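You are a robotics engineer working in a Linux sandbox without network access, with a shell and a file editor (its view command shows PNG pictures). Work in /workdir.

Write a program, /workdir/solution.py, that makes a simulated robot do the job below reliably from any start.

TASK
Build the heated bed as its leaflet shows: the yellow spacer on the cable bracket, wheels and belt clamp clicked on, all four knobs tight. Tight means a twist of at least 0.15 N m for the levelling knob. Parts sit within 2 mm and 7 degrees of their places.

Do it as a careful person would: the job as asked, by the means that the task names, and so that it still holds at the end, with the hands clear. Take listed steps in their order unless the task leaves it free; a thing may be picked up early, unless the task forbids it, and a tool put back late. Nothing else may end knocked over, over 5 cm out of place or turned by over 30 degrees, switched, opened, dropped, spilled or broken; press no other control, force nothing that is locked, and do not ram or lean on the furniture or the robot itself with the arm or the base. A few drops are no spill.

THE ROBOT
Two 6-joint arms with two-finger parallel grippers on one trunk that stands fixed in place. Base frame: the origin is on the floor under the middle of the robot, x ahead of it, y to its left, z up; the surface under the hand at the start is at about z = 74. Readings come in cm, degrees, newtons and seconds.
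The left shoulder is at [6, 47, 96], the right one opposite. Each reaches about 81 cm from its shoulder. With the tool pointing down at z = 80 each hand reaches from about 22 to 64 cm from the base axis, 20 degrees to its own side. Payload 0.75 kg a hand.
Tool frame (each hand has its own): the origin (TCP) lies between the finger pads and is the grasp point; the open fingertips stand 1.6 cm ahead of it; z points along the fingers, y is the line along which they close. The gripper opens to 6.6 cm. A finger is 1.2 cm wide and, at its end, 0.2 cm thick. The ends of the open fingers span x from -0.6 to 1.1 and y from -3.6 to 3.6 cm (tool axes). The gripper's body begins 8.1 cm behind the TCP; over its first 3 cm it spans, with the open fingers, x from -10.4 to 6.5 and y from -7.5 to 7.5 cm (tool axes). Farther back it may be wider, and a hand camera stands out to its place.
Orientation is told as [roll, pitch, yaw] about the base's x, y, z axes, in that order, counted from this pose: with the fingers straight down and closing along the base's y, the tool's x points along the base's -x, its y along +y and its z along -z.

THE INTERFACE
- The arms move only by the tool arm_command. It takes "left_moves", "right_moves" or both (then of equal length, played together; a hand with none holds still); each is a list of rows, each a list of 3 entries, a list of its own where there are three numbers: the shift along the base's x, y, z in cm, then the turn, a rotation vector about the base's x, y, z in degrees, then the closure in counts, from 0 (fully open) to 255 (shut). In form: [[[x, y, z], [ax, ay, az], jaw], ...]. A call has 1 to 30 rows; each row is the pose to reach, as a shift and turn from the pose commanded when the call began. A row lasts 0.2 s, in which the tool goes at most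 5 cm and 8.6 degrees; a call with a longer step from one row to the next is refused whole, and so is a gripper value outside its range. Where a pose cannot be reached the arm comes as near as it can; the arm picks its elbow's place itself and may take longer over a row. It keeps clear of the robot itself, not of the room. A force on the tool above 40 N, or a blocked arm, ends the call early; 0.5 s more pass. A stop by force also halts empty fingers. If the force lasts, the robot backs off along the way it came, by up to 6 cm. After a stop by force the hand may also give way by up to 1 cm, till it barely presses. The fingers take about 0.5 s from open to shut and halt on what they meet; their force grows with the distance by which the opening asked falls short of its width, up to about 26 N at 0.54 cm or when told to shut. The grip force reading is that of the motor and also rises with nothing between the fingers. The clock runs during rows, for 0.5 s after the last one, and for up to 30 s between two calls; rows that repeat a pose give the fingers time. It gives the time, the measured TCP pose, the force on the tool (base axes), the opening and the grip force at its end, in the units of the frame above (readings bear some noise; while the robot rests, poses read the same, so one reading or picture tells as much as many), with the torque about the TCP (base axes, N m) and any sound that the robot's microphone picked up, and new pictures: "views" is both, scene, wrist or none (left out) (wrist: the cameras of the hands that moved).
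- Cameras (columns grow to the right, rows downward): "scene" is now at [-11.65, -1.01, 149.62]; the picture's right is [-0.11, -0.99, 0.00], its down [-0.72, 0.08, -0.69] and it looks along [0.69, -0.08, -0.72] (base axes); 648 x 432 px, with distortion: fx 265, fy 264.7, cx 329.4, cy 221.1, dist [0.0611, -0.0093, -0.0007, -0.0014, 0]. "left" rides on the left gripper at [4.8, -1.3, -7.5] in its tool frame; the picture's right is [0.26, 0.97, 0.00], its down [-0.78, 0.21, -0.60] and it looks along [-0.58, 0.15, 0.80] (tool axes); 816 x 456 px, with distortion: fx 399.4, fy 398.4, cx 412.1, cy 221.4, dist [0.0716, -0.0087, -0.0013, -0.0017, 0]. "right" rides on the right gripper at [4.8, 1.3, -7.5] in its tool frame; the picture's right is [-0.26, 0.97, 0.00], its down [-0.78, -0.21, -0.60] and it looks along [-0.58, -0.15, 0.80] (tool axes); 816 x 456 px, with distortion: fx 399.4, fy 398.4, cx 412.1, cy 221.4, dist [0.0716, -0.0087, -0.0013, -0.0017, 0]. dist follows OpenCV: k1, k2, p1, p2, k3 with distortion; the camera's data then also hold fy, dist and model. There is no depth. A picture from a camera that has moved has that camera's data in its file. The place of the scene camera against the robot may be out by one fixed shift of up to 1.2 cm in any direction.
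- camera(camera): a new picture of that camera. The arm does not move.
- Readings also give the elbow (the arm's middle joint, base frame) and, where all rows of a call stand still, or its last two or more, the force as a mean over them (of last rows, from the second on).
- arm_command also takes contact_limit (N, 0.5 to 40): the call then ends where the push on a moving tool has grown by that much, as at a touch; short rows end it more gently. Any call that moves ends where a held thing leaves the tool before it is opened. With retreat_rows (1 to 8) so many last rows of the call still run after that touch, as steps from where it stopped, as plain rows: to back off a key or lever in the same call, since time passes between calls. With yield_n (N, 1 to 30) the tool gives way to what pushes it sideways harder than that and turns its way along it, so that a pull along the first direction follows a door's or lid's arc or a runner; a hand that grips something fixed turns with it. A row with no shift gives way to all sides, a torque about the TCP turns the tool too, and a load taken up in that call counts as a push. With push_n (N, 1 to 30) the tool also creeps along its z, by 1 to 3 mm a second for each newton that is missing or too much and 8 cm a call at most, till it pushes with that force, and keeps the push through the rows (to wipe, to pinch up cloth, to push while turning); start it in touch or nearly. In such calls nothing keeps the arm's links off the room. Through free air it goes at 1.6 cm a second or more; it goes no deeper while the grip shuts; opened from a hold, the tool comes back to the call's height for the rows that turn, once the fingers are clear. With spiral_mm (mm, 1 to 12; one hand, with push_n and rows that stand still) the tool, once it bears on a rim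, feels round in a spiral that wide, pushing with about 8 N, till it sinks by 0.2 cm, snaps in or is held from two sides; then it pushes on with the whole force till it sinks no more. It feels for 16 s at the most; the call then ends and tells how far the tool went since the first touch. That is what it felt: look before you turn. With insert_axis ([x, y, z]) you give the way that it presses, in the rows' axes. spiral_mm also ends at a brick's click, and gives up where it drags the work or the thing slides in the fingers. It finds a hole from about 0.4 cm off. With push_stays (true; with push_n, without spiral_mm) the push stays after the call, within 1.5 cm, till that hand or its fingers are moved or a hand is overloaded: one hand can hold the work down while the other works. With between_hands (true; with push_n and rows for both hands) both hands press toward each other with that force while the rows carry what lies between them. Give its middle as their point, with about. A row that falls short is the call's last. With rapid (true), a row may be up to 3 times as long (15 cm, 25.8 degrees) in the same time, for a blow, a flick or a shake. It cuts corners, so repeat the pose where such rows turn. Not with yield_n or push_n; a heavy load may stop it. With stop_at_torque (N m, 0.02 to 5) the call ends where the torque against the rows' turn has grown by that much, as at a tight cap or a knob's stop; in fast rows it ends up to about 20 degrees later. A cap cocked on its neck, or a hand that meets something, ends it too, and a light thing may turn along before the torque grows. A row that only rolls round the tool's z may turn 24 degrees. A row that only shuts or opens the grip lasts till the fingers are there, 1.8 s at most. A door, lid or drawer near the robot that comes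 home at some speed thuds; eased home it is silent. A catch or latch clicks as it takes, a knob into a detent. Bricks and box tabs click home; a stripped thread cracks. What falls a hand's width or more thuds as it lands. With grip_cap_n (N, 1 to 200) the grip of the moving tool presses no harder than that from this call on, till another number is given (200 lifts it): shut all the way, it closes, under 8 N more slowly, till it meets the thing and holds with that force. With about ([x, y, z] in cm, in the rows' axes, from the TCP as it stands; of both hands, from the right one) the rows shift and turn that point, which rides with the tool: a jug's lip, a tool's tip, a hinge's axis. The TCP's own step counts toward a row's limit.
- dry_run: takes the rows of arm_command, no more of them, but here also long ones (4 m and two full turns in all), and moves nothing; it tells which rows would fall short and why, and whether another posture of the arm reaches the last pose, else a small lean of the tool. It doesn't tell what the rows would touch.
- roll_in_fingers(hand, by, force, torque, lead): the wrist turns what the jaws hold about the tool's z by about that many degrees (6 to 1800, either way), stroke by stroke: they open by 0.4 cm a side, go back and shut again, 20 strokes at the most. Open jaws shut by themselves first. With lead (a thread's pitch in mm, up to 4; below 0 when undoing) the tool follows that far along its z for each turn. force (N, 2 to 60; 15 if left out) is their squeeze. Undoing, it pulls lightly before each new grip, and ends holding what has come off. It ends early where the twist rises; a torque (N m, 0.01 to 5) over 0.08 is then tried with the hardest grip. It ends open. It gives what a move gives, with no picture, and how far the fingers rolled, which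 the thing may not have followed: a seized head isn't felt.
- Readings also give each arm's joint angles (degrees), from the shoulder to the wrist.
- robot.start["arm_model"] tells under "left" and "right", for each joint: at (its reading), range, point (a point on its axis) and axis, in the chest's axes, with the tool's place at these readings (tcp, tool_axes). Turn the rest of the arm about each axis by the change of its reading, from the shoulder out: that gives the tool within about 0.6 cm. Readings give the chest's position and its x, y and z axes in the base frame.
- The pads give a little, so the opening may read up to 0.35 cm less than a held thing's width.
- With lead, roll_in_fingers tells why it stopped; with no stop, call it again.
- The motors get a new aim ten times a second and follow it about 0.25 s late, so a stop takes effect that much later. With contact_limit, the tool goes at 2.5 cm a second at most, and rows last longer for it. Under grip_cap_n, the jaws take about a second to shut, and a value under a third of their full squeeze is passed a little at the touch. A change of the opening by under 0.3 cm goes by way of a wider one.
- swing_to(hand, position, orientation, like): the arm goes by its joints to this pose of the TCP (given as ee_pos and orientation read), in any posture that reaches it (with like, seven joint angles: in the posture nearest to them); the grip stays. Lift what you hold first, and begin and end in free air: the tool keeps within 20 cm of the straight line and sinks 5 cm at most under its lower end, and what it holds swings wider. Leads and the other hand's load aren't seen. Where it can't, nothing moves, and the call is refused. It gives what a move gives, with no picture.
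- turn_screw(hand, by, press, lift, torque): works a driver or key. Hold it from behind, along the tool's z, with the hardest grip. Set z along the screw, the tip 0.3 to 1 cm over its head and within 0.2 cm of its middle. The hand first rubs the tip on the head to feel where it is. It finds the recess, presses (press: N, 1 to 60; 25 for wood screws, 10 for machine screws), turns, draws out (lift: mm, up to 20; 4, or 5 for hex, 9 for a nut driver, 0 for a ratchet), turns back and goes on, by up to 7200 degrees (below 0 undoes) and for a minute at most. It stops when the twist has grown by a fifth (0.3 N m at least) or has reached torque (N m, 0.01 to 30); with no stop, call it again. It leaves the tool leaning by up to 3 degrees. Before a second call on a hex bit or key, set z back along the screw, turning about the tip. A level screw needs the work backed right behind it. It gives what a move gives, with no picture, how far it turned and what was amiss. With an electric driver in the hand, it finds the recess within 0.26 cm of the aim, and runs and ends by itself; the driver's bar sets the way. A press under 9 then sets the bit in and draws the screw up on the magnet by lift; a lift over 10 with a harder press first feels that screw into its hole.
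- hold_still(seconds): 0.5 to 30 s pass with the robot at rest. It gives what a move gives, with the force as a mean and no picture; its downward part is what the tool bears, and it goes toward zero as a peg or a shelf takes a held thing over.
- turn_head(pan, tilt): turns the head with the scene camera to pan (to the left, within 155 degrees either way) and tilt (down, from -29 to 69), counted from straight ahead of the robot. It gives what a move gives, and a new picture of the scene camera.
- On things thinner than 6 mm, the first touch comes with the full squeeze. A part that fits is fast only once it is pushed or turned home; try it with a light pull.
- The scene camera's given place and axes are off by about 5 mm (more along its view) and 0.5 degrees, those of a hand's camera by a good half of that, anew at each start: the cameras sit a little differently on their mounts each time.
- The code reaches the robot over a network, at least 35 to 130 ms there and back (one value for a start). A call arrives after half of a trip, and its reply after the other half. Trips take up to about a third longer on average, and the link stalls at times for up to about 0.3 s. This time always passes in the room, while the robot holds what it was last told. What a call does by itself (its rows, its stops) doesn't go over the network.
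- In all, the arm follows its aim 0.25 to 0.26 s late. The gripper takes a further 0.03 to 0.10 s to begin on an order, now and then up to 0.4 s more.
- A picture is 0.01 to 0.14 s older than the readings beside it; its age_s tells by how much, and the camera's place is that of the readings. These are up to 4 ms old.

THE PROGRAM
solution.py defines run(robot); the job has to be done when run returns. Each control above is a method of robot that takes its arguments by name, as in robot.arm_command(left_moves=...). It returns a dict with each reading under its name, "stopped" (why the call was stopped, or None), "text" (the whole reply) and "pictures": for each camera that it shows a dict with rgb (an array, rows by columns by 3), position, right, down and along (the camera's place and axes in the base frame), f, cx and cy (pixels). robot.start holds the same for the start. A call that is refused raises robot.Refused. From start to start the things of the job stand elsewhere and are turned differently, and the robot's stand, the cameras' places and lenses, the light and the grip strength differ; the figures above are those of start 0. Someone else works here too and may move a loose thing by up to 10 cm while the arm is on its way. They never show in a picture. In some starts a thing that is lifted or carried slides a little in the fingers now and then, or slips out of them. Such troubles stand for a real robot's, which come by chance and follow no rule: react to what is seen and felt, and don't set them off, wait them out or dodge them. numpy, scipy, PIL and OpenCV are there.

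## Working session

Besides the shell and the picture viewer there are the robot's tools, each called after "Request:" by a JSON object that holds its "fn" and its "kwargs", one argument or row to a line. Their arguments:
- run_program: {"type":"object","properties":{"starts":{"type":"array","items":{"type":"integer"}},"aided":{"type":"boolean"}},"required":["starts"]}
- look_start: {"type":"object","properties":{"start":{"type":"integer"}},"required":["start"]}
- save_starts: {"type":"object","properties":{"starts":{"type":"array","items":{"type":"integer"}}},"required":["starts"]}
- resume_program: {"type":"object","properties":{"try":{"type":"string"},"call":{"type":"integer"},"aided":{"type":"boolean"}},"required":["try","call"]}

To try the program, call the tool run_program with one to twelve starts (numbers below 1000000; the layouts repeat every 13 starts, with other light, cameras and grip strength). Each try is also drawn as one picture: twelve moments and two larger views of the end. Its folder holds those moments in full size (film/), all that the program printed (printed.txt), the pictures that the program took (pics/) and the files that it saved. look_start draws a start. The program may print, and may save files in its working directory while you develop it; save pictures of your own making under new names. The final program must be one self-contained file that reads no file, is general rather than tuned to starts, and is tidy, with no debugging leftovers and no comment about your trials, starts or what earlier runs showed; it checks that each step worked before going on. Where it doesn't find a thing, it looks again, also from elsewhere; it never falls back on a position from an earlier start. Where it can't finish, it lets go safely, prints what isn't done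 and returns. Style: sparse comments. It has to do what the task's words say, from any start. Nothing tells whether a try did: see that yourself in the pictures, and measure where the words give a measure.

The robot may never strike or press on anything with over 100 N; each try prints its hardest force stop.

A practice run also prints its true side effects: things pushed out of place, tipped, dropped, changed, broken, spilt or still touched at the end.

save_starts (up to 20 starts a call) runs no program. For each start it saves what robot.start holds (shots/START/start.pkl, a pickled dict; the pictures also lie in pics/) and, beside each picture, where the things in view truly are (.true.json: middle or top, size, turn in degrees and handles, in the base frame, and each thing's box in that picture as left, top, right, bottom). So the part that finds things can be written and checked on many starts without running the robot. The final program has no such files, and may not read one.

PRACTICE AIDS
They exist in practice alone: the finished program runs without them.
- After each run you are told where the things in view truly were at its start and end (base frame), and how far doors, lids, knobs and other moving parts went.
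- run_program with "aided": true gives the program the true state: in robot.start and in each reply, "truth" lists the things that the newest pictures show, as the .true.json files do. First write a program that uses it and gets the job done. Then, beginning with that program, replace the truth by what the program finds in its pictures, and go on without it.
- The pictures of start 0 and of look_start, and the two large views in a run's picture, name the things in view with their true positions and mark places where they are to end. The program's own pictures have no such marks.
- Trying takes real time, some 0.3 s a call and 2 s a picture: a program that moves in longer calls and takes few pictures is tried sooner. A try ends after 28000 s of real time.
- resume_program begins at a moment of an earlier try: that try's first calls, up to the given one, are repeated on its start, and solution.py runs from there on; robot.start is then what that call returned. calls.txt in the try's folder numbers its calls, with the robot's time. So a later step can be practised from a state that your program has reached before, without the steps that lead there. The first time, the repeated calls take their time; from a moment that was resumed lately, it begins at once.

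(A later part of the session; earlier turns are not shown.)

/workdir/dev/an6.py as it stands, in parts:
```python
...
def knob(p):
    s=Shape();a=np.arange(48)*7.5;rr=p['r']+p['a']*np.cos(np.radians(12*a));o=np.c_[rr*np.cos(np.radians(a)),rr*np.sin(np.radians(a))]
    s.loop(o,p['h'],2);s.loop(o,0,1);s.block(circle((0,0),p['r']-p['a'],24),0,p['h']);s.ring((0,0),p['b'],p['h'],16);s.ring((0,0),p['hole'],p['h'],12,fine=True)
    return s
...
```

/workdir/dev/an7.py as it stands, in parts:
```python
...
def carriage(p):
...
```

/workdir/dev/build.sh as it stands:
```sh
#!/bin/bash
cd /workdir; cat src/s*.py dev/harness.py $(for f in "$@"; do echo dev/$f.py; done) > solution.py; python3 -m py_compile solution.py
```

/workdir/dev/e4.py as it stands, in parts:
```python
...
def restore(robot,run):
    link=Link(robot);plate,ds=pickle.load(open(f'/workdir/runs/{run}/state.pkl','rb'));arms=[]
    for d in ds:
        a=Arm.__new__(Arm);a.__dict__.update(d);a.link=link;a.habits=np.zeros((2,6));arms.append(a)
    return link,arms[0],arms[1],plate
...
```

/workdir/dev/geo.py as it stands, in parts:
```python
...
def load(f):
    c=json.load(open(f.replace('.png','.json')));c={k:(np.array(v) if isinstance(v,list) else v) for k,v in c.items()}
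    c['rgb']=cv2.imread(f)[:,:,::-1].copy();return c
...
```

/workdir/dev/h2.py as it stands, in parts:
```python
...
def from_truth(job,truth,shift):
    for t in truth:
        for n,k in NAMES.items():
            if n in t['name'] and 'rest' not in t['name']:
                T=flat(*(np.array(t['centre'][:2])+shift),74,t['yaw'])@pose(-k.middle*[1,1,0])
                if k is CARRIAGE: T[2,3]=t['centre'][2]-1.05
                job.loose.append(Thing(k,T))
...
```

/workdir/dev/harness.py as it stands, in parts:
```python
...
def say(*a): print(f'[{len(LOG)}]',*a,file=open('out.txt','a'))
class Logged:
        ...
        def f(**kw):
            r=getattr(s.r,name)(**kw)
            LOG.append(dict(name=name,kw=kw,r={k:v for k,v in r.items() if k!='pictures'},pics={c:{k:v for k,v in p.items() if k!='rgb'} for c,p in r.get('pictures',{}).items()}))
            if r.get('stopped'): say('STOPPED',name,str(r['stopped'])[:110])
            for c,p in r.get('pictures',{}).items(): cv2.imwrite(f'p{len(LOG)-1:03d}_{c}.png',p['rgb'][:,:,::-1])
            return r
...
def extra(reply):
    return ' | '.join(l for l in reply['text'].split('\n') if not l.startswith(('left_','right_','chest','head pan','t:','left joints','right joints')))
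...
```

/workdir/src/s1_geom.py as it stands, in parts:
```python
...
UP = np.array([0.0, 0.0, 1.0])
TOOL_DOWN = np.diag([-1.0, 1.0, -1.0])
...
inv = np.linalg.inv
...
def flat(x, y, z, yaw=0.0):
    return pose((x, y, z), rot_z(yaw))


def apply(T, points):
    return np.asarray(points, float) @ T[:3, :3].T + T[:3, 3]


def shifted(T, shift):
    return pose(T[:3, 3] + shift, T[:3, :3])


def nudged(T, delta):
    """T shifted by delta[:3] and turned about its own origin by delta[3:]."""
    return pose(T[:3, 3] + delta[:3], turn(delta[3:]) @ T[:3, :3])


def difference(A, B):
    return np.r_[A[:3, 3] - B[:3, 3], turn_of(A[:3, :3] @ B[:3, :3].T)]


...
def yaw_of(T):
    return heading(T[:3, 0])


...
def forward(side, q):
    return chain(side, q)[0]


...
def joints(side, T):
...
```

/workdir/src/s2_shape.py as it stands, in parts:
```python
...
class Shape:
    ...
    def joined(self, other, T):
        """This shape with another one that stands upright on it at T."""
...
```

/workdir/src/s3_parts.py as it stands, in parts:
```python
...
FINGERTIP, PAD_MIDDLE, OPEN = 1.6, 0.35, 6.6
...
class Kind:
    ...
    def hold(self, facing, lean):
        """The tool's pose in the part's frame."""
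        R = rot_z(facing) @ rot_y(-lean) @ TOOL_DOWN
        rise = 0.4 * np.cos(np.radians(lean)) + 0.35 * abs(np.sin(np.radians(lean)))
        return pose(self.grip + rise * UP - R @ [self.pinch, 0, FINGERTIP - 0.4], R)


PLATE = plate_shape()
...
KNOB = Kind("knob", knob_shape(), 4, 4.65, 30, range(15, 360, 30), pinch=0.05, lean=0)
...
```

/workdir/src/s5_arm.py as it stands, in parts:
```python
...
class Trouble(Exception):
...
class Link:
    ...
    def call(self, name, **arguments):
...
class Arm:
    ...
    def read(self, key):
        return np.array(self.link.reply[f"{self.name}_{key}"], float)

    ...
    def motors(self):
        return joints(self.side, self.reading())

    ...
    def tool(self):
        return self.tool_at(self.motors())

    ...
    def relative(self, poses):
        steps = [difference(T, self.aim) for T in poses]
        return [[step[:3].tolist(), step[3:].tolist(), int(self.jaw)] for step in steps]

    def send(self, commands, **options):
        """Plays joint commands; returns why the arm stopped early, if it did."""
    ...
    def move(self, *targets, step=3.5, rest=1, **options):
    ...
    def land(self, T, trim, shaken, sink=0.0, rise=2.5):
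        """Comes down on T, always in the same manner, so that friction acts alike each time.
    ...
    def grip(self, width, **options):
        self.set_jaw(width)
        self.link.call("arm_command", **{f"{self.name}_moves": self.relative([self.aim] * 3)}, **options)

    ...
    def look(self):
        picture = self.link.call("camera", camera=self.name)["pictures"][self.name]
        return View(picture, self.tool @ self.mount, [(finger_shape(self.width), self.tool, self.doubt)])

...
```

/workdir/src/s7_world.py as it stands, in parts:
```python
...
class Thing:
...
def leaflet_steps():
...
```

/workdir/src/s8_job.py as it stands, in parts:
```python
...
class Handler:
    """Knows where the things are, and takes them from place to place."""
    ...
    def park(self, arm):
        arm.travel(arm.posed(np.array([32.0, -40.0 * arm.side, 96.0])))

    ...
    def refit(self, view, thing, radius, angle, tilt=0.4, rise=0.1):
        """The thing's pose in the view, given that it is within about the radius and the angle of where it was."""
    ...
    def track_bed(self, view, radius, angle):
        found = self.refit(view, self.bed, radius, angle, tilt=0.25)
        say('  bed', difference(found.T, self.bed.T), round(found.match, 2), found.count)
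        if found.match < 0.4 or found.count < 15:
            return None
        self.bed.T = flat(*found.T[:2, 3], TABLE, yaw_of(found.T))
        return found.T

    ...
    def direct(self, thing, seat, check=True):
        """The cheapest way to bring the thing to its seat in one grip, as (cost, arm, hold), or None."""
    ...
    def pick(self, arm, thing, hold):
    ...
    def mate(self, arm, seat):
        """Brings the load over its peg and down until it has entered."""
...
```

```bash
cd /workdir; grep -v " land " runs/020_start0/out.txt | cut -c1-190
```

```text
[0] the bracket left 10.26543962901427 [51.57 16.25 74.  ] [34.74 62.29 44.52 -2.72 70.92 42.53]
[2]   track bracket [ 0.03 -0.06  0.03  0.08  0.52  0.11] 0.88 90
[4]   gripped 2.11 tips [ 0.03 -0.08 -0.06]
[7]   load [-0.03 -0.06  0.33 -1.08 -3.83 -0.45] 0.84 89
[7]   bed [ 0.02  0.24 -0.   -0.    0.    0.06] 0.98 14
[13]   load [-0.    0.    0.   -0.19 -0.18 -0.01] 0.8 89
[13]   bed [ 0.03 -0.06 -0.01  0.03 -0.03 -0.15] 0.9 33
[16]   peck [ 0.09 -0.05  3.18  0.06 -0.42  0.37] [-1.3 -0.4  8.4] BLOCKED
[18]   load [ 0.01  0.01 -0.07 -0.09  1.    0.17] 0.77 91
[18]   bed [-0.24  0.27 -0.    0.01 -0.04  1.39] 0.94 34
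[22]   peck [-0.    0.    2.73  0.87  1.74 -0.2 ] [ 0.9 -2.1  3. ] IN
[23]    slid [ 0.04 -0.07 -0.    0.03  0.31  0.35] [ 4.9 -3.3  8.3] [0.27 0.34 0.02] 2.08 
[27]   bed [-0.01 -0.04  0.01  0.07 -0.03 -0.01] 0.86 70
[27]  seat the bracket [ 0.01  0.03  0.03 -0.87  0.03  0.22] 0.72
[28] orange spacer 2 right 5.544125361143581 [ 47.95 -18.65  74.  ] [35.32 46.58 76.28 -2.37 57.85  0.61]
[31]   track orange spacer [-0.11 -0.25  0.01 -0.28 -0.42 -0.  ] 0.88 68
[33]   gripped 1.43 tips [-0.02  0.14 -0.05]
[37]   load [-0.09 -0.06 -0.01  0.48 -0.48  0.  ] 0.75 67
[37]   bed [-0.1   0.2   0.05  0.12  0.08  0.11] 0.69 445
[40]   load [ 0.01  0.   -0.02  0.09 -0.21  0.  ] 0.73 67
[40]   bed [ 0.03 -0.01  0.06  0.07  0.03 -0.04] 0.63 363
[42]   peck [-0.06 -0.09  2.68 -0.4  -0.56  0.47] [1.1 0.5 1.7] IN
[43]    slid [-0.05 -0.02  0.04 -0.4  -0.31  0.26] [-1.3 -0.4  5.9] [-0.11  0.02 -0.06] 1.43 
[47]   bed [ 0.   -0.    0.03  0.14  0.09 -0.07] 0.59 765
[47]  seat orange spacer 2 [  0.07  -0.06   0.25   0.4    0.35 -14.86] 0.89
[48] orange spacer 1 right 15.786473938672279 [ 60.95 -21.35  74.  ] [26.08 60.37 48.76 -1.54 61.61 -7.98]
[50]   track orange spacer [-0.16 -0.32 -0.02 -0.08 -0.85 -0.  ] 0.94 69
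[53]   gripped 1.43 tips [0.18 0.   0.14]
[56]   load [-0.13 -0.1   0.1   2.3  -0.87 -0.21] 0.73 65
[56]   bed [ 0.01 -0.25 -0.05  0.    0.01  0.01] 0.65 194
[61]   load [-0.   -0.    0.   -0.01 -0.09  0.  ] 0.7 65
[61]   bed [-0.05  0.   -0.05  0.04 -0.    0.05] 0.62 164
[62]   peck [ 0.02 -0.08  2.68 -0.32 -0.3   0.09] [0.4 1.7 2.7] IN
[63]    slid [ 0.01 -0.03  0.02 -0.43 -0.13  0.11] [-3.6 -3.3  5. ] [-0.13  0.05 -0.07] 1.41 
[67]   bed [ 0.01 -0.01 -0.03  0.09  0.09 -0.17] 0.7 166
[67]  seat orange spacer 1 [ 0.04 -0.04  0.14  1.   -0.2  75.17] 0.92
[68] orange spacer 3 left 24.681767818985612 [52.85  4.25 74.  ] [42.52 63.67 42.78 -1.2  60.27  9.97]
[71]   track orange spacer [ 0.03  0.01  0.04 -0.4  -0.56  0.  ] 0.84 69
[73]   gripped 1.43 tips [ 0.04 -0.22 -0.02]
[77]   load [ 0.05 -0.05 -0.01  0.25  0.1  -0.04] 0.81 63
[77]   bed [ 0.07  0.25 -0.    0.01 -0.03  0.11] 0.83 563
[83]   load [-0.   -0.    0.    0.02  0.08 -0.  ] 0.78 62
[83]   bed [ 0.02 -0.01  0.03 -0.02 -0.03 -0.  ] 0.81 481
[85]   peck [-0.03  0.14  2.65  0.36 -0.34 -0.01] [ 0.  -1.   2.8] IN
[86]    slid [-0.09  0.18  0.04  0.55  0.1  -0.12] [-3.7  5.6 15.8] [ 0.15  0.12 -0.01] 1.4 
[90]   bed [-0.09  0.1  -0.01  0.05 -0.01 -0.17] 0.82 899
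[90]  seat orange spacer 3 [-0.08 -0.06  0.16 -0.04 -1.18 75.13] 0.89
[91] the yellow spacer left 28.97121974769297 [57.85  9.25 74.  ] [  37.4    64.91   40.63   -4.91   61.97 -155.76]
[94]   track yellow spacer [ 0.14 -0.01  0.05 -0.2  -0.16  0.  ] 0.55 66
[97]   gripped 1.48 tips [-0.   -0.14  0.07]
[101]   load [ 0.11 -0.05 -0.09 -0.55 -0.12 -0.09] 0.79 59
[101]   bed [ 0.01 -0.14  0.03  0.18 -0.14  0.06] 0.56 206
[104]   load [-0.01  0.    0.01 -0.03 -0.06 -0.  ] 0.79 59
[104]   bed [-0.01 -0.01  0.03  0.08 -0.15 -0.06] 0.57 174
[105]   peck [-0.04  0.01  2.47  0.09  0.05  0.21] [-1.6  1.6  2.5] IN
[106]    slid [-0.14  0.13  0.05  0.36  0.49 -0.18] [-8.6  7.7  6.5] [0.06 0.04 0.08] 1.48 
[110]   bed [-0.07  0.04 -0.01 -0.02 -0.12  0.25] 0.71 237
[110]  seat the yellow spacer [ -0.05  -0.04   0.2    0.18  -1.36 134.76] 0.85
[111] the carriage left 4.197803281795286 [45.35 32.65 75.15] [ 20.18  31.42 103.61   0.57  46.61 -71.09]
[113]   track carriage [ 0.08 -0.15  0.02 -5.99  1.01  0.3 ] 0.81 213
[115]   track carriage [ 0.03  0.   -0.   -0.46  0.59 -0.4 ] 0.77 210
[118]   gripped 2.52 tips [ 0.09 -0.04 -0.06]
[122]   load [-0.04  0.01 -0.02  0.29  0.23  0.13] 0.67 104
[122]   bed [-0.04  0.   -0.02  0.07  0.    0.04] 0.99 37
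[125]   load [-0.    0.   -0.    0.05  0.02 -0.05] 0.71 104
[125]   bed [-0.02  0.05 -0.01  0.17 -0.06  0.  ] 0.89 67
[126]   peck [ 0.1  -0.04  0.93  0.05  0.    0.27] [ 1.  -0.9  0. ] IN
[127]    slid [ 0.05  0.01 -0.01  0.15  0.11  0.06] [ 1.9 -2.   7.2] [0.17 0.07 0.23] 2.52 
[131]   bed [-0.14 -0.01 -0.    0.02 -0.24  0.12] 0.78 231
[131]  seat the carriage [ 0.02 -0.02  0.   -0.06 -0.13 -0.3 ] 0.78
[136] knob 3 right 1.303758423887342 [ 26.45 -23.75  74.  ] [ 49.99  20.69 129.24  -2.37  30.78  -6.72]
[139]   track knob [-0.1   0.07  0.1   0.61 -0.65  0.37] 0.71 142
[141]   gripped 4.46 tips [ 0.14  0.05 -0.1 ]
[145]   load [-0.12 -0.06  0.03  0.75 -0.25  0.9 ] 0.53 140
[145]   bed [-0.    0.06  0.03  0.17 -0.01 -0.15] 0.7 521
[149]   load [ 0.08  0.02 -0.08 -0.77 -0.47 -0.56] 0.58 140
[149]   bed [-0.03  0.02  0.02  0.18  0.01  0.06] 0.67 466
[151]   peck [-0.   -0.1   0.53  0.3  -0.08  0.91] [0.4 0.3 5.6] IN
[151] held [ 0.14 -0.04  1.9 ]
[151]    pecked tool [0.08 0.04 2.43] j5 13.1 lag -0.02 [0.4 0.3 5.6] [-0.2  -0.12  0.08] 4.46 
[152]    slid [ 0.11  0.13  0.52  0.08 -0.13  0.03] [ -3.7 -12.   10.8] [0.24 0.09 0.06] 4.46 
[153]    turned 89 tool [0.21 0.38 2.39] j5 103.6 lag -0.58 [-1.1 -4.8  9.5] [-0.21  0.2   0.08] 4.46 
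[154]    turned 119 tool [0.21 0.43 2.38] j5 133.5 lag -0.62 [-0.1 -1.  11.9] [-0.21  0.19  0.12] 4.46 
[156]    back tool [0.32 0.46 1.7 ] j5 -134.8 lag 1.08 [0.5 2.6 0.1] [-0.03 -0.02 -0.05] 5.56 
[157]   bed [ 0.22  0.52 -0.02  0.05 -0.01 -0.23] 0.67 90
[157]   knob [  0.13  -0.     0.52  -0.22   0.15 -89.47] 0.66
[158]    shut tool [0.28 0.47 1.69] j5 -135.1 lag 0.73 [-0.8  0.  -0.6] [ 0.06  0.09 -0.1 ] 4.46 
[159]    turned 209 tool [0.24 0.23 1.68] j5 -45.8 lag 0.03 [-0.7 -6.2  0.5] [ 0.23 -0.05  0.11] 4.46 
[160]    turned 298 tool [0.   0.36 1.66] j5 43.7 lag -0.49 [-2.  -6.5  0.5] [0.3  0.07 0.13] 4.46 
[161] STOPPED arm_command stopped in row 6 (right hand): the torque grew by the amount asked; the commanded pose is now the measured one
[161]    turned 333 tool [-0.3   0.59  1.67] j5 79.0 lag -55.16 [0.3 1.1 3.6] [-0.03 -0.07 -0.09] 4.46 stopped in row 6 (right hand): the torque grew by the amount asked; the commanded pose 
[162]    relaxed tool [-0.28  0.55  1.69] j5 78.2 lag -0.81 [-1.  -2.3 -4.7] [ 0.19 -0.07 -0.1 ] 4.46 
[163]    step tool [-0.13  0.56  1.7 ] j5 80.8 lag -1.14 [ 0.4  3.5 -5.7] [-0.14  0.23  0.08] 4.46 
[164]    step tool [-0.13  0.57  1.7 ] j5 84.0 lag -1.01 [ 1.4  1.9 -5.1] [-0.3   0.19  0.14] 4.46 
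[165]    step tool [-0.11  0.54  1.71] j5 87.0 lag -1.01 [-0.2  2.  -5. ] [-0.19  0.13  0.16] 4.46 
[166]    step tool [-0.13  0.58  1.75] j5 90.1 lag -0.83 [ 1.   3.2 -5.3] [-0.17  0.15  0.11] 4.46 
[167]    step tool [-0.09  0.61  1.8 ] j5 93.0 lag -1.01 [ 1.7  3.5 -4.8] [-0.44  0.19  0.14] 4.46 
[168]    step tool [-0.04  0.55  1.81] j5 96.3 lag -0.64 [ 0.   1.  -5.4] [0.01 0.15 0.08] 4.46 
[169]    step tool [-0.01  0.5   1.83] j5 99.1 lag -0.87 [-0.9 -3.4 -6.2] [0.07 0.1  0.07] 4.46 
[170]    step tool [0.   0.54 1.83] j5 102.4 lag -0.58 [ 2.2  3.4 -5.7] [-0.36  0.28  0.12] 4.46 
[171]    step tool [0.02 0.51 1.85] j5 105.3 lag -0.68 [-1.5 -2.7 -4.4] [0.04 0.13 0.07] 4.46 
[172]    step tool [0.03 0.53 1.86] j5 108.3 lag -0.72 [ 0.3 -0.8 -5.3] [-0.06  0.21  0.1 ] 4.46 
[173]    step tool [0.04 0.48 1.87] j5 111.2 lag -0.73 [-1.1 -3.9 -4.7] [-0.02  0.18  0.07] 4.46 
[174]    step tool [0.12 0.42 1.89] j5 114.9 lag -0.08 [-1.3 -1.8 -4.6] [-0.05  0.29  0.09] 4.46 
[175]    step tool [0.11 0.49 1.87] j5 117.8 lag -0.17 [ 0.9  1.7 -5.4] [-0.3   0.31  0.13] 4.46 
[176]    step tool [0.11 0.47 1.9 ] j5 121.1 lag 0.08 [-2.6 -4.9 -5.4] [-0.04  0.24  0.09] 4.46 
[177]    relaxed tool [0.1  0.47 1.92] j5 121.0 lag -0.05 [-1.5 -3.9 -5.9] [-0.07  0.26  0.11] 4.46 
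[178]    open tool [0.22 0.63 2.09] j5 121.0 lag -0.03 [-0.1 -1.1 -1.9] [0.1  0.02 0.03] 6.55 
[180]   bed [ 0.36 -1.05  0.02  0.11 -0.08  0.81] 0.1 773
[180]  seat knob 3 [  0.37  -0.01   0.52   0.65   0.25 -75.48] 0.32
[182] knob 2 right 3.3800950032780643 [ 38.25 -37.15  74.  ] [ 18.26  23.65 123.1   -2.37  33.96   8.55]
[184]   track knob [-0.27 -0.13  0.06 -0.27 -0.9   0.42] 0.72 138
[188]   gripped 4.46 tips [0.   0.13 0.01]
[191]   load [ 0.01 -0.03  0.   -0.72 -0.17 -0.25] 0.61 140
[191]   bed [ 0.19 -0.14  0.15  0.04  0.26 -0.05] 0.1 153
[196]   load [-0.01  0.    0.   -0.11 -0.27 -0.01] 0.64 140
[196]   bed [-0.01 -0.27 -0.14  0.44 -0.18  0.6 ] 0.06 101
[197]   peck [0.01 0.07 0.8  0.16 1.27 0.57] [1.6 1.  1.9] BLOCKED
[199]   load [-0.   -0.    0.   -0.01  0.   -0.05] 0.64 140
[199]   bed [ 0.1   0.14  0.17 -0.21 -0.11 -1.22] 0.06 104
[204]   peck [ 0.06  0.01  0.74 -0.22  0.82  0.74] [-0.4 -1.7  2. ] IN
[204] held [ 0.06 -0.04  2.07]
[204]    pecked tool [0.13 0.12 2.81] j5 -1.7 lag -1.26 [-0.4 -1.7  2. ] [-0.07  0.03  0.09] 4.46 
[205]    slid [0.41 0.91 1.49 1.82 0.29 0.63] [ 5.4  5.9 -0.3] [-0.03  0.07  0.08] 4.46 
[206]    turned 90 tool [0.43 0.51 2.47] j5 88.5 lag -1.01 [10.4 12.  -2.2] [-0.04  0.07  0.1 ] 4.46 
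[207]    turned 121 tool [0.43 0.53 3.  ] j5 118.9 lag -0.67 [-3.1 -4.9 -0.8] [ 0.1  -0.01  0.08] 4.46 
[209]    back tool [0.65 0.79 3.38] j5 -150.2 lag 0.26 [ 6.6  6.6 -0.6] [-0.08  0.09 -0.1 ] 5.55 
[210]   bed [-0.49 -0.11  0.07 -0.09  0.15  0.73] 0.13 505
[210]   knob [ 0.49 -0.27  0.03 -0.87  1.07 28.81] 0.08
[211]    shut tool [0.61 0.78 3.39] j5 -150.7 lag -0.17 [-0.3 -2.  -0.5] [ 0.07 -0.02 -0.07] 0.0 
[212]    turned 209 tool [-0.04  1.    2.6 ] j5 -62.0 lag -1.49 [ 2.8  2.4 -1.6] [0.1  0.   0.08] 0.0 
[213]    turned 299 tool [0.03 0.91 2.59] j5 28.1 lag -1.41 [11.1 12.8 -2.4] [-0.09  0.    0.09] 0.0 
[214]    turned 390 tool [0.45 0.53 2.91] j5 119.1 lag -0.45 [-3.3 -5.2 -0.8] [ 0.09 -0.03  0.08] 0.0 
[216]    back tool [0.53 0.69 3.2 ] j5 -149.9 lag 0.61 [ 1.7  3.2 -0.9] [ 0.06 -0.02 -0.09] 5.58 
[217]   bed [-0.52 -0.11  0.11 -0.14  0.14  0.8 ] 0.12 491
[217]   knob [ 0.69 -0.26  0.    1.59  2.18 38.26] 0.11
[218]    shut tool [0.36 0.58 2.91] j5 -150.6 lag -0.1 [-2.8 -3.8 -1.3] [ 0.08 -0.04 -0.03] 0.0 
[219]    turned 479 tool [-0.03  1.12  2.99] j5 -62.1 lag -1.65 [ 6.9 10.  -1.5] [-0.07 -0.01  0.11] 0.0 
[220]    turned 569 tool [-0.02  0.98  2.62] j5 27.7 lag -1.8 [11.  12.9 -2.2] [-0.04  0.07  0.07] 0.0 
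[221]    turned 660 tool [0.38 0.49 2.92] j5 119.0 lag -0.53 [-2.2 -5.5 -0.8] [ 0.12 -0.02  0.1 ] 0.0 
[223]    back tool [0.56 0.68 3.05] j5 -149.8 lag 0.66 [ 7.6  9.  -1.5] [-0.07  0.05 -0.09] 5.59 
[224]   bed [ 0.14 -0.24  0.26 -0.49  0.21 -1.01] 0.12 475
[224]   knob [ 0.58  0.12  0.44  0.49  1.25 13.32] 0.08
[225]    shut tool [0.35 0.59 2.54] j5 -150.7 lag -0.26 [ 7.4  8.8 -2.7] [ 0.02  0.04 -0.05] 0.0 
[226]    turned 749 tool [-0.06  0.98  2.59] j5 -61.9 lag -1.41 [10.1 11.9 -3.3] [-0.06  0.05  0.06] 0.0 
[227]    turned 839 tool [-0.02  0.95  2.63] j5 28.2 lag -1.33 [ 3.8  4.8 -3.4] [0.09 0.   0.07] 0.0 
[228]    turned 929 tool [0.43 0.61 3.14] j5 118.9 lag -0.62 [-3.8 -5.9 -1.7] [ 0.08 -0.02  0.08] 0.0 
[230]    back tool [0.41 0.57 2.5 ] j5 -149.8 lag 0.72 [ 5.7  5.8 -2.9] [ 0.07  0.   -0.08] 5.58 
[231]   bed [-0.5  -0.01  0.19 -0.32  0.58  2.23] 0.12 426
[231]   knob [ 0.32 -0.2  -0.1  -0.23  1.56 18.73] 0.07
[232]    shut tool [0.48 0.63 2.82] j5 -150.5 lag -0.06 [ 6.4  8.  -1.7] [-0.05  0.09 -0.02] 0.0 
[233]    turned 1018 tool [0.04 1.15 3.24] j5 -62.2 lag -1.72 [ 6.   7.4 -1.3] [-0.08  0.04  0.06] 0.0 
[234]    turned 1108 tool [0.   0.95 2.62] j5 28.0 lag -1.56 [11.3 13.8 -2.3] [-0.04  0.06  0.06] 0.0 
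[235]    turned 1199 tool [0.42 0.46 2.81] j5 119.0 lag -0.51 [-1.8 -4.3 -1.1] [ 0.1  -0.01  0.1 ] 0.0 
[237]    back tool [0.46 0.64 2.85] j5 -150.0 lag 0.43 [ 8.4  9.1 -2.3] [-0.01  0.07 -0.07] 5.59 
[238]   bed [-0.55 -0.09  0.04  0.02  0.14  0.21] 0.13 461
[238]   knob [ 0.64 -0.25  0.05  2.07  1.39 32.05] 0.09
[239]    shut tool [0.43 0.55 2.71] j5 -150.5 lag -0.05 [-1.6 -2.4 -1.6] [ 0.1   0.   -0.03] 0.0 
[240]    turned 1287 tool [-0.05  1.    2.72] j5 -62.1 lag -1.59 [ 8.7 11.4 -2.4] [-0.08  0.09  0.08] 0.0 
[241]    turned 1377 tool [-0.03  0.97  2.66] j5 27.9 lag -1.67 [ 4.5  6.  -3.8] [ 0.07 -0.03  0.04] 0.0 
[242]    turned 1469 tool [0.49 0.61 3.18] j5 119.0 lag -0.51 [-4.5 -6.4 -1.5] [ 0.06 -0.05  0.11] 0.0 
[244]    back tool [0.53 0.61 2.77] j5 -150.6 lag -0.1 [ 0.2  0.2 -1.7] [ 0.06 -0.01 -0.08] 5.56 
[245]   bed [-0.51 -0.12  0.03 -0.14  0.24  0.52] 0.13 453
[245]   knob [ 0.59 -0.29 -0.03 -0.4  -1.27 30.81] 0.08
[246]    shut tool [0.48 0.65 2.84] j5 -150.7 lag -0.22 [ 3.4  3.1 -1.9] [ 0.02  0.06 -0.04] 0.0 
[247]    turned 1557 tool [0.04 1.2  3.05] j5 -61.9 lag -1.4 [ 7.5  8.3 -2.2] [-0.12 -0.01  0.09] 0.0 
[248]    turned 1647 tool [0.08 0.95 2.57] j5 28.0 lag -1.57 [10.8 13.5 -3.1] [-0.03  0.08  0.07] 0.0 
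[249]    turned 1738 tool [0.38 0.44 2.76] j5 118.9 lag -0.64 [-1.9 -2.7 -1.7] [ 0.09 -0.01  0.07] 0.0 
[251]    back tool [0.49 0.56 2.61] j5 -149.9 lag 0.6 [ 8.9 10.7 -3.3] [-0.07  0.05 -0.08] 5.56 
[252]   bed [-0.51 -0.    0.06 -0.27  0.42  0.73] 0.13 433
[252]   knob [ 0.53 -0.32 -0.07  0.46 -1.01 31.75] 0.09
[253]    shut tool [0.41 0.5  2.58] j5 -150.5 lag -0.01 [ 2.8  2.6 -3. ] [ 0.08 -0.03  0.02] 0.0 
[254]    turned 1826 tool [0.04 1.1  3.24] j5 -62.2 lag -1.71 [ 6.7  6.3 -1. ] [-0.06  0.    0.07] 0.0 
[255]    turned 1916 tool [-0.08  0.95  2.62] j5 27.8 lag -1.69 [10.3 12.5 -3.4] [-0.1   0.03  0.09] 0.0 
[256]    turned 2008 tool [0.38 0.51 2.82] j5 119.2 lag -0.29 [-1.5 -3.  -1.2] [ 0.07 -0.04  0.07] 0.0 
[258]    back tool [0.72 0.79 3.64] j5 -150.1 lag 0.36 [-1.9 -3.7  0. ] [ 0.08 -0.09 -0.07] 5.56 
[259]   bed [-0.49 -0.05  0.1  -0.23  0.33  1.26] 0.13 519
[259]   knob [ 0.9   0.09  0.61  1.44  1.29 53.29] 0.1
[260]    shut tool [0.69 0.8  3.65] j5 -150.7 lag -0.2 [0.6 2.  0.1] [-0.04  0.04  0.02] 0.0 
[261]    turned 2096 tool [0.17 1.14 3.56] j5 -62.1 lag -1.58 [-0.4 -0.5 -0.7] [-0.08  0.03  0.06] 0.0 
[262]    turned 2187 tool [0.01 0.95 2.56] j5 28.2 lag -1.34 [10.8 12.8 -4.3] [0.   0.08 0.07] 0.0 
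[263]    turned 2278 tool [0.44 0.54 3.11] j5 119.0 lag -0.49 [-4.9 -5.1 -0.6] [ 0.07 -0.04  0.09] 0.0 
[265]    back tool [0.41 0.55 2.44] j5 -150.0 lag 0.43 [10.3 12.8 -2.4] [ 0.04  0.09 -0.1 ] 5.58 
[266]   bed [ 0.27 -0.04  0.29 -0.02  0.07  0.07] 0.09 418
[266]   knob [ 0.72 -0.29  0.01  0.65 -0.97 34.21] 0.09
[267]    shut tool [0.42 0.58 2.52] j5 -150.3 lag 0.14 [10.1 12.3 -3. ] [-0.1   0.04 -0.05] 0.0 
[268]    turned 2366 tool [0.04 1.08 3.06] j5 -62.1 lag -1.63 [ 7.2  8.3 -1.6] [-0.08 -0.01  0.09] 0.0 
[269]    turned 2456 tool [-0.04  0.98  2.65] j5 27.9 lag -1.58 [ 6.1  8.  -2.3] [-0.07  0.04  0.1 ] 0.0 
[270]    turned 2547 tool [0.39 0.48 2.73] j5 118.8 lag -0.73 [-1.5 -3.3 -1.7] [ 0.07 -0.04  0.07] 0.0 
[272]    back tool [0.42 0.54 2.53] j5 -149.8 lag 0.65 [ 9.6 11.6 -2.9] [ 0.    0.02 -0.05] 5.56 
[273]   bed [-0.51 -0.07 -0.09 -0.02  0.34  2.01] 0.12 446
[273]   knob [ 0.43 -0.32 -0.2   1.32 -0.13 29.59] 0.09
[274]    shut tool [0.46 0.61 3.04] j5 -150.5 lag -0.03 [-3.4 -5.8 -1.2] [ 0.16  0.01 -0.01] 0.0 
[275]    turned 2635 tool [0.09 1.18 3.49] j5 -62.1 lag -1.61 [ 0.6  0.5 -0.5] [-0.06 -0.03  0.07] 0.0 
[276]    turned 2725 tool [0.  0.9 2.6] j5 28.1 lag -1.39 [10.5 12.8 -2.6] [-0.1  -0.01  0.09] 0.0 
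[277]    turned 2817 tool [0.43 0.53 2.96] j5 119.3 lag -0.24 [ 2.1  0.5 -1.7] [-0.01  0.07  0.07] 0.0 
[279]    back tool [0.46 0.57 2.68] j5 -150.4 lag 0.13 [ 5.8  8.5 -2.7] [-0.07  0.05 -0.1 ] 5.58 
[280]   bed [-0.5   0.13  0.13 -0.24  0.3   1.73] 0.11 429
[280]   knob [ 0.52 -0.32 -0.26  1.22  2.41 37.56] 0.1
[281]    shut tool [0.46 0.59 2.77] j5 -150.5 lag -0.03 [ 5.3  5.5 -2.4] [ 0.02  0.03 -0.02] 0.0 
[282]    turned 2905 tool [0.   1.18 3.19] j5 -61.9 lag -1.44 [ 5.4  7.6 -0.2] [-0.06  0.    0.07] 0.0 
[283]    turned 2995 tool [0.02 0.94 2.56] j5 28.3 lag -1.25 [10.6 14.1 -2.8] [-0.04  0.07  0.06] 0.0 
[284]    turned 3086 tool [0.4  0.5  2.95] j5 119.1 lag -0.45 [-3.4 -4.3 -2.1] [0.13 0.   0.06] 0.0 
[286]    back tool [0.51 0.59 2.86] j5 -150.1 lag 0.37 [ 8.3  9.2 -1.9] [-0.02  0.04 -0.06] 5.56 
[287]   bed [-0.54 -0.01  0.08 -0.35  0.76  1.7 ] 0.14 458
[287]   knob [ 0.43 -0.34 -0.15  0.66  0.44 30.25] 0.09
[288]    shut tool [0.49 0.6  2.86] j5 -150.4 lag 0.03 [ 4.2  4.2 -2.3] [ 0.    0.06 -0.02] 0.0 
[289]    turned 3174 tool [0.04 1.12 3.15] j5 -62.2 lag -1.73 [ 7.   8.7 -0.9] [-0.06  0.01  0.08] 0.0 
[290]    turned 3264 tool [-0.04  0.95  2.58] j5 27.9 lag -1.66 [ 6.9  7.5 -2.5] [ 0.1  -0.01  0.1 ] 0.0 
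[291]    turned 3356 tool [0.44 0.52 2.96] j5 119.0 lag -0.55 [-3.3 -5.  -2.2] [ 0.04 -0.09  0.1 ] 0.0 
[293]    back tool [0.44 0.54 2.58] j5 -150.1 lag 0.39 [ 5.1  7.7 -3.3] [ 0.01  0.05 -0.06] 5.54 
[294]   bed [-0.51  0.07  0.04 -0.46  0.4   1.46] 0.12 430
[294]   knob [ 0.46 -0.04  0.4  -2.81  0.76 12.14] 0.04
[295]    shut tool [0.4  0.56 2.63] j5 -150.5 lag -0.01 [ 3.1  3.4 -2.8] [ 0.06 -0.02  0.02] 0.0 
[296]    turned 3444 tool [-0.03  1.1   3.1 ] j5 -61.9 lag -1.39 [ 2.6  3.5 -1.5] [-0.08 -0.02  0.06] 0.0 
[297]    turned 3534 tool [-0.01  0.97  2.57] j5 28.0 lag -1.57 [10.5 13.5 -3.2] [-0.07  0.03  0.09] 0.0 
[298]    turned 3625 tool [0.39 0.49 2.96] j5 119.2 lag -0.31 [-1.7 -2.1 -1.7] [0.02 0.05 0.11] 0.0 
[300]    back tool [0.4  0.53 2.67] j5 -150.0 lag 0.49 [-0.9 -1.2 -1.9] [ 0.12 -0.05 -0.07] 5.56 
[301]   bed [-0.47  0.1   0.17  0.03  0.39  1.54] 0.13 446
[301]   knob [ 0.45 -0.35 -0.15 -0.79  1.75 31.19] 0.09
[302]    shut tool [0.45 0.57 2.87] j5 -150.4 lag 0.12 [-2.7 -3.4 -1.2] [ 0.09 -0.02 -0.05] 0.0 
[303]    relaxed tool [0.45 0.59 2.9 ] j5 -150.3 lag 0.04 [-1.8 -3.3 -1.1] [ 0.08 -0.03 -0.05] 0.0 
[304]    step tool [0.44 0.6  2.55] j5 -147.8 lag -0.43 [10.1 12.2 -3.1] [-0.11  0.04  0.07] 0.0 
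[305]    step tool [0.52 0.71 3.32] j5 -145.0 lag -0.69 [-5.1 -6.4 -0.5] [ 0.08 -0.03  0.12] 0.0 
[306]    step tool [0.47 0.77 3.27] j5 -142.0 lag -0.65 [ 1.8  1.9 -1.9] [ 0.02 -0.06  0.08] 0.0 
[307]    step tool [0.43 0.84 3.2 ] j5 -138.9 lag -0.58 [ 4.3  5.  -1.5] [-0.04 -0.03  0.13] 0.0 
[308]    step tool [0.46 0.73 3.17] j5 -136.1 lag -0.73 [ 0.9  0.1 -1. ] [0.12 0.02 0.06] 0.0 
[309]    step tool [0.43 0.81 3.44] j5 -133.1 lag -0.77 [-3.  -3.6 -0.1] [-0.02 -0.06  0.09] 0.0 
[310]    step tool [0.36 0.87 3.44] j5 -130.0 lag -0.68 [-5.2 -6.8 -0.3] [ 0.04 -0.09  0.1 ] 0.0 
[311]    step tool [0.49 0.96 3.71] j5 -127.1 lag -0.78 [4.  3.8 0.6] [-0.06  0.05  0.12] 0.0 
[312]    step tool [0.44 0.93 3.55] j5 -124.2 lag -0.84 [-1.6 -2.7 -0.9] [ 0.05 -0.07  0.08] 0.0 
[313]    step tool [0.5  1.01 3.99] j5 -121.4 lag -1.07 [-7.  -8.2  0.8] [ 0.03 -0.06  0.11] 0.0 
[314]    step tool [0.37 1.01 3.56] j5 -118.5 lag -1.15 [ 2.3  1.5 -0.1] [ 0.02 -0.1   0.12] 0.0 
[315]    step tool [0.35 1.01 3.73] j5 -115.5 lag -1.16 [-3.3 -4.4 -0.3] [0.   0.04 0.12] 0.0 
[316]    step tool [0.38 1.05 3.76] j5 -112.2 lag -0.87 [3.1 1.7 0.5] [-0.05  0.03  0.12] 0.0 
[317]    step tool [0.31 0.98 3.61] j5 -109.1 lag -0.77 [-3.2 -3.6  1.2] [-0.05  0.03  0.09] 0.0 
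[318]    relaxed tool [0.36 1.03 3.6 ] j5 -109.2 lag -0.09 [1.9 1.3 0.3] [-0.04  0.1  -0.09] 0.0 
[319]    dragged tool [0.34 1.24 4.37] j5 -109.2 lag -0.12 [-6.  -8.3  1.7] [ 0.1  -0.02  0.  ] 0.0 right hand out of reach, approached as far as the arm can: row 1 (row 1: joint 2 at its en
[320]    open tool [0.11 1.06 3.05] j5 -109.3 lag -0.17 [ 7.6  8.8 -2.1] [-0.07  0.06  0.  ] 6.55 
[322]   bed [ 0.47  0.97 -0.04  0.05  0.06  0.77] 0.09 64
[322]  seat knob 2 [ 0.15  0.25 -0.49 -0.32  2.47 28.69] 0.26
[323] no plan ['knob 1', 'knob 4']
```

View /workdir/runs/020_start0/film.png

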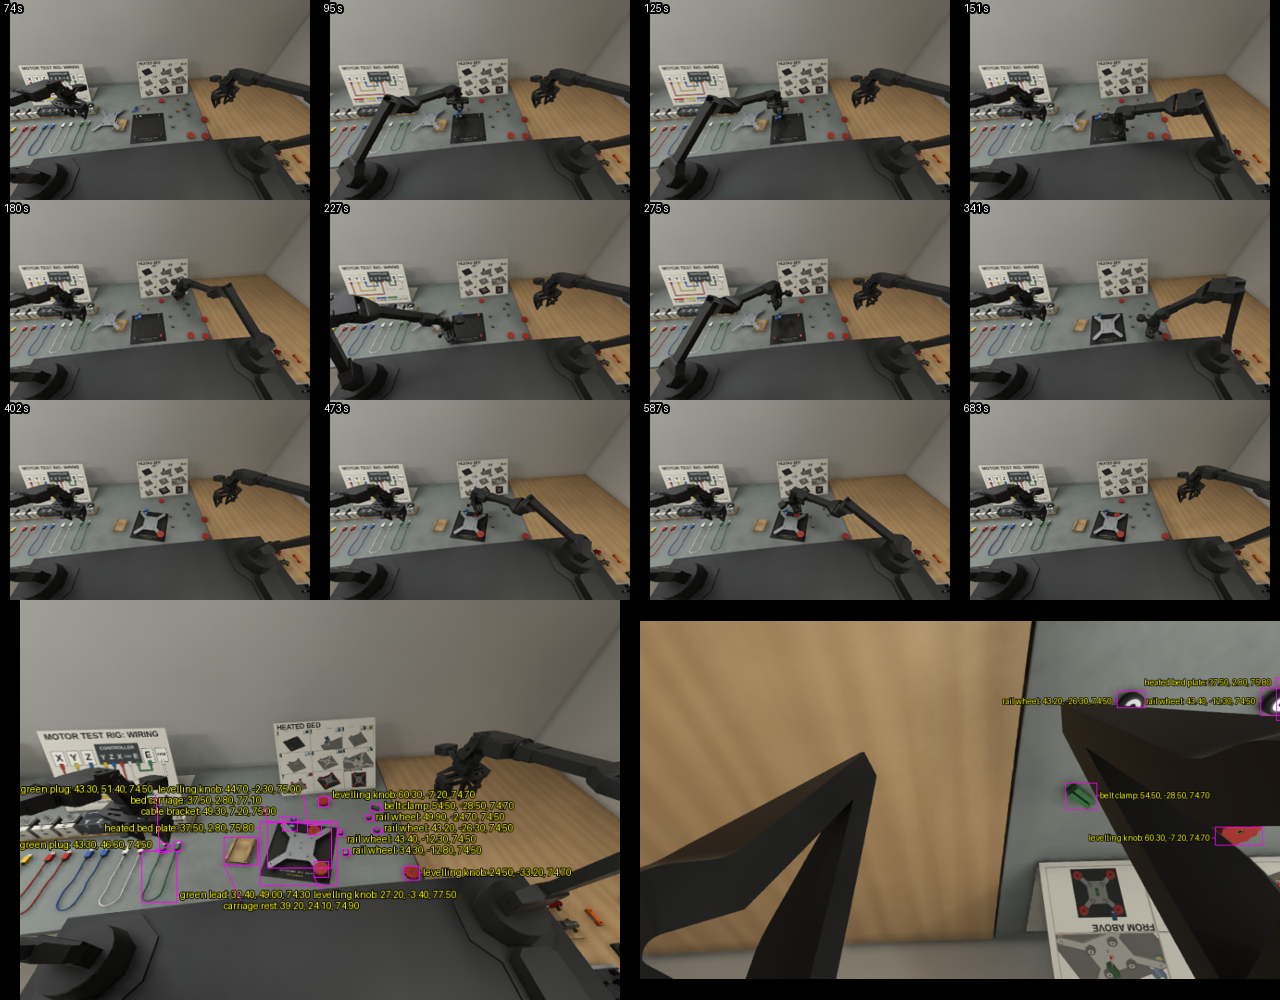

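```bash
cd /workdir
cat > dev/e12.py <<'E'
def rebuild(robot,run,n):
    link,L,R,plate=restore(robot,'009_start0')
    job=Handler.__new__(Handler);job.link=link;job.arms=(L,R);L.load=R.load=None;job.bed=Thing(None,plate,PLATE);job.loose=[];job.active=L
    for e in pickle.load(open(f'/workdir/runs/{run}/log.pkl','rb'))[:n]:
        for a in job.arms:
            m=e['kw'].get(a.name+'_moves')
            if e['name']=='arm_command' and m: a.aim=nudged(a.aim,np.r_[m[-1][0],m[-1][1]]);a.jaw=m[-1][2]
        if e.get('fits'): fit0=e['fits'][0][0]
    job.bed.T=flat(*fit0[:2,3],74,yaw_of(fit0))
    from_truth(job,json.load(open('/workdir/shots/0/pics/000_scene.true.json'))['things'],[.45,-.05]);job.steps=leaflet_steps()
    for seat in sum(job.steps[:3],[]):
        job.bed.shape=job.bed.shape.joined(seat.kind.shape,seat.T);job.loose=[t for t in job.loose if t.kind is not seat.kind]
    return job
def roll(arm,by,step,**opt):
    n=int(np.ceil(abs(by)/step));poses=[arm.aim@flat(0,0,0,by*(k+1)/n) for k in range(n)];q=joints(arm.side,arm.aim)
    r=arm.link.call('arm_command',**{f'{arm.name}_moves':arm.relative(poses)},**opt);arm.aim=poses[-1]
    if r['stopped']: q[5]=arm.motors()[5];arm.aim=forward(arm.side,q)
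    return r['stopped']
def screw(job,arm,seat,place):
    def inf(tag): say('  ',tag,'tip',apply(arm.tool,(0,0,1.6))-place[:3,3],'lag',(arm.motors()-joints(arm.side,arm.aim)).round(1),'Fz',arm.read('force')[2],'Tz',arm.read('wrist_torque')[2],arm.width,extra(arm.link.reply)[:40])
    def see():
        nonlocal place
        v=arm.look();knob.T=place;bed=job.track_bed(v,.6,6)
        if bed is None: raise Trouble('lost')
        knob.T=place=bed@seat.T@flat(0,0,0,yaw_of(inv(bed)@arm.tool@hold));f=job.refit(v,knob,.4,15,1,.3);say('  knob',difference(f.T,place),round(f.match,2))
    say('held',arm.held[:3,3]);inf('pecked');knob=job.last=arm.load;arm.load=None;hold=arm.held;total=0
    arm.send([joints(arm.side,shifted(arm.aim,-(hold[2,3]-1.7)*UP))]*2);inf('sunk')
    for stroke in range(12):
        st=None
        while not st and arm.motors()[5]*arm.side<110:
            q0=arm.motors()[5];st=roll(arm,135 if q0*arm.side<10 else 60,7,stop_at_torque=0.12);total+=arm.side*(arm.motors()[5]-q0);inf(f'turned {total:.0f}')
        if st: break
        arm.grip(OPEN);roll(arm,-270,23);inf('back');see();arm.grip(0)
    arm.grip(OPEN);inf('opened');see()
    if arm.motors()[5]*arm.side>0: roll(arm,-120,23)
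    arm.grip(0);inf('shut')
    for k in range(12):
        roll(arm,1.5,1.5);inf('step')
        if abs(arm.read('wrist_torque')[2])>0.45: break
    roll(arm,-1.5,1.5);arm.grip(OPEN);inf('opened');see()
    T=shifted(arm.tool,3*UP);w=np.array([0,0,0,1,0,1])
    arm.land(T,np.zeros(6),w);say('landed',difference(arm.tool,T))
    P=shifted(arm.aim,3*UP);o=Rotation.from_matrix(P[:3,:3]@TOOL_DOWN).as_euler('xyz',degrees=True)
    r=job.link.call('swing_to',hand=arm.name,position=P[:3,3].tolist(),orientation=o.tolist());arm.aim=P;inf('swung');say(r['t'])
    arm.land(T,np.zeros(6),w);say('landed',difference(arm.tool,T))
def main(robot):
    job=rebuild(robot,'020_start0',131);seat=job.steps[5][2];v=job.arms[0].look();job.track_bed(v,1,3);job.park(job.active)
    (cost,arm,hold),thing=min([(p,t) for t in job.loose if t.kind is KNOB for p in [job.direct(t,seat)] if p],key=lambda p:p[0][0])
    job.pick(arm,thing,hold);place=job.mate(arm,seat);screw(job,arm,seat,place)
    arm.move(shifted(arm.tool,5*UP))
E
dev/build.sh e4 h2 e12; sed -n 165,170p runs/020_start0/calls.txt | cut -c1-100
```

```text
165 326.1 s arm_command
166 327.4 s arm_command
167 327.4 s camera
168 331.9 s arm_command
169 332.1 s dry_run
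170 332.2 s dry_run
```

Request:
{"fn": "resume_program", "kwargs": {
  "try": "020_start0",
  "call": 167
}}

```text
start 0: the program crashed; ended at 399 s after 46 calls; force stops 0; side effects: none; picture: runs/021_start0/film.png
truly, at the start (base frame, cm): heated bed plate middle [36.0, 4.5, 75.8], turned -91.0 degrees; cable bracket middle [53.1, 14.9, 74.7], turned -87.0 degrees; short bed spacer middle [57.4, 9.3, 74.7], turned -109.0 degrees; tall bed spacer middle [60.5, -21.3, 74.9], turned -31.0 degrees; tall bed spacer middle [52.4, 4.3, 74.9], turned 23.0 degrees; tall bed spacer middle [47.5, -18.6, 74.9], turned -135.0 degrees; bed carriage middle [44.9, 32.7, 76.2], turned -95.0 degrees; rail wheel middle [43.4, -12.3, 74.5], turned -124.0 degrees; rail wheel middle [34.3, -12.8, 74.5], turned 86.0 degrees; rail wheel middle [49.9, -24.7, 74.5], turned -108.0 degrees; rail wheel middle [43.2, -26.3, 74.5], turned -156.0 degrees; belt clamp middle [54.5, -28.5, 74.7], turned -38.0 degrees; levelling knob middle [26.0, -23.7, 74.7], turned -173.0 degrees; levelling knob middle [24.5, -33.2, 74.7], turned 155.0 degrees; levelling knob middle [60.3, -7.2, 74.7], turned 77.0 degrees; levelling knob middle [37.8, -37.1, 74.7], turned -100.0 degrees
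truly, at the end (base frame, cm): heated bed plate middle [36.1, 4.7, 75.8], turned -89.0 degrees; cable bracket middle [46.3, 12.0, 75.0], turned -89.0 degrees; tall bed spacer middle [44.8, -3.6, 75.2], turned -17.0 degrees; tall bed spacer middle [27.3, 13.0, 75.2], turned -12.0 degrees; bed carriage middle [37.5, 6.1, 76.4], turned -98.0 degrees; rail wheel middle [43.4, -12.3, 74.5], turned -124.0 degrees; rail wheel middle [34.3, -12.8, 74.5], turned 86.0 degrees; rail wheel middle [43.2, -26.3, 74.5], turned -156.0 degrees; belt clamp middle [54.5, -28.5, 74.7], turned -38.0 degrees; levelling knob middle [27.8, -4.0, 77.5], turned 172.0 degrees; levelling knob middle [24.5, -33.2, 74.7], turned 155.0 degrees; levelling knob middle [60.3, -7.2, 74.7], turned 77.0 degrees; levelling knob middle [37.8, -37.1, 74.7], turned -100.0 degrees; green lead middle [32.4, 49.0, 74.3]; green plug middle [43.3, 46.6, 74.5], turned -90.0 degrees; green plug middle [43.3, 51.4, 74.5], turned -90.0 degrees
Traceback (most recent call last):
  File "solution.py", line 1258, in run
    try: main(Logged(robot))
         ~~~~^^^^^^^^^^^^^^^
  File "solution.py", line 1399, in main
    job.pick(arm,thing,hold);place=job.mate(arm,seat);screw(job,arm,seat,place)
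                                                      ~~~~~^^^^^^^^^^^^^^^^^^^^
  File "solution.py", line 1390, in screw
    roll(arm,-1.5,1.5);arm.grip(OPEN);inf('opened');see()
                                                    ~~~^^
  File "solution.py", line 1374, in see
    if bed is None: raise Trouble('lost')
                    ^^^^^^^^^^^^^^^^^^^^^
<run_path>.Trouble: lost
```

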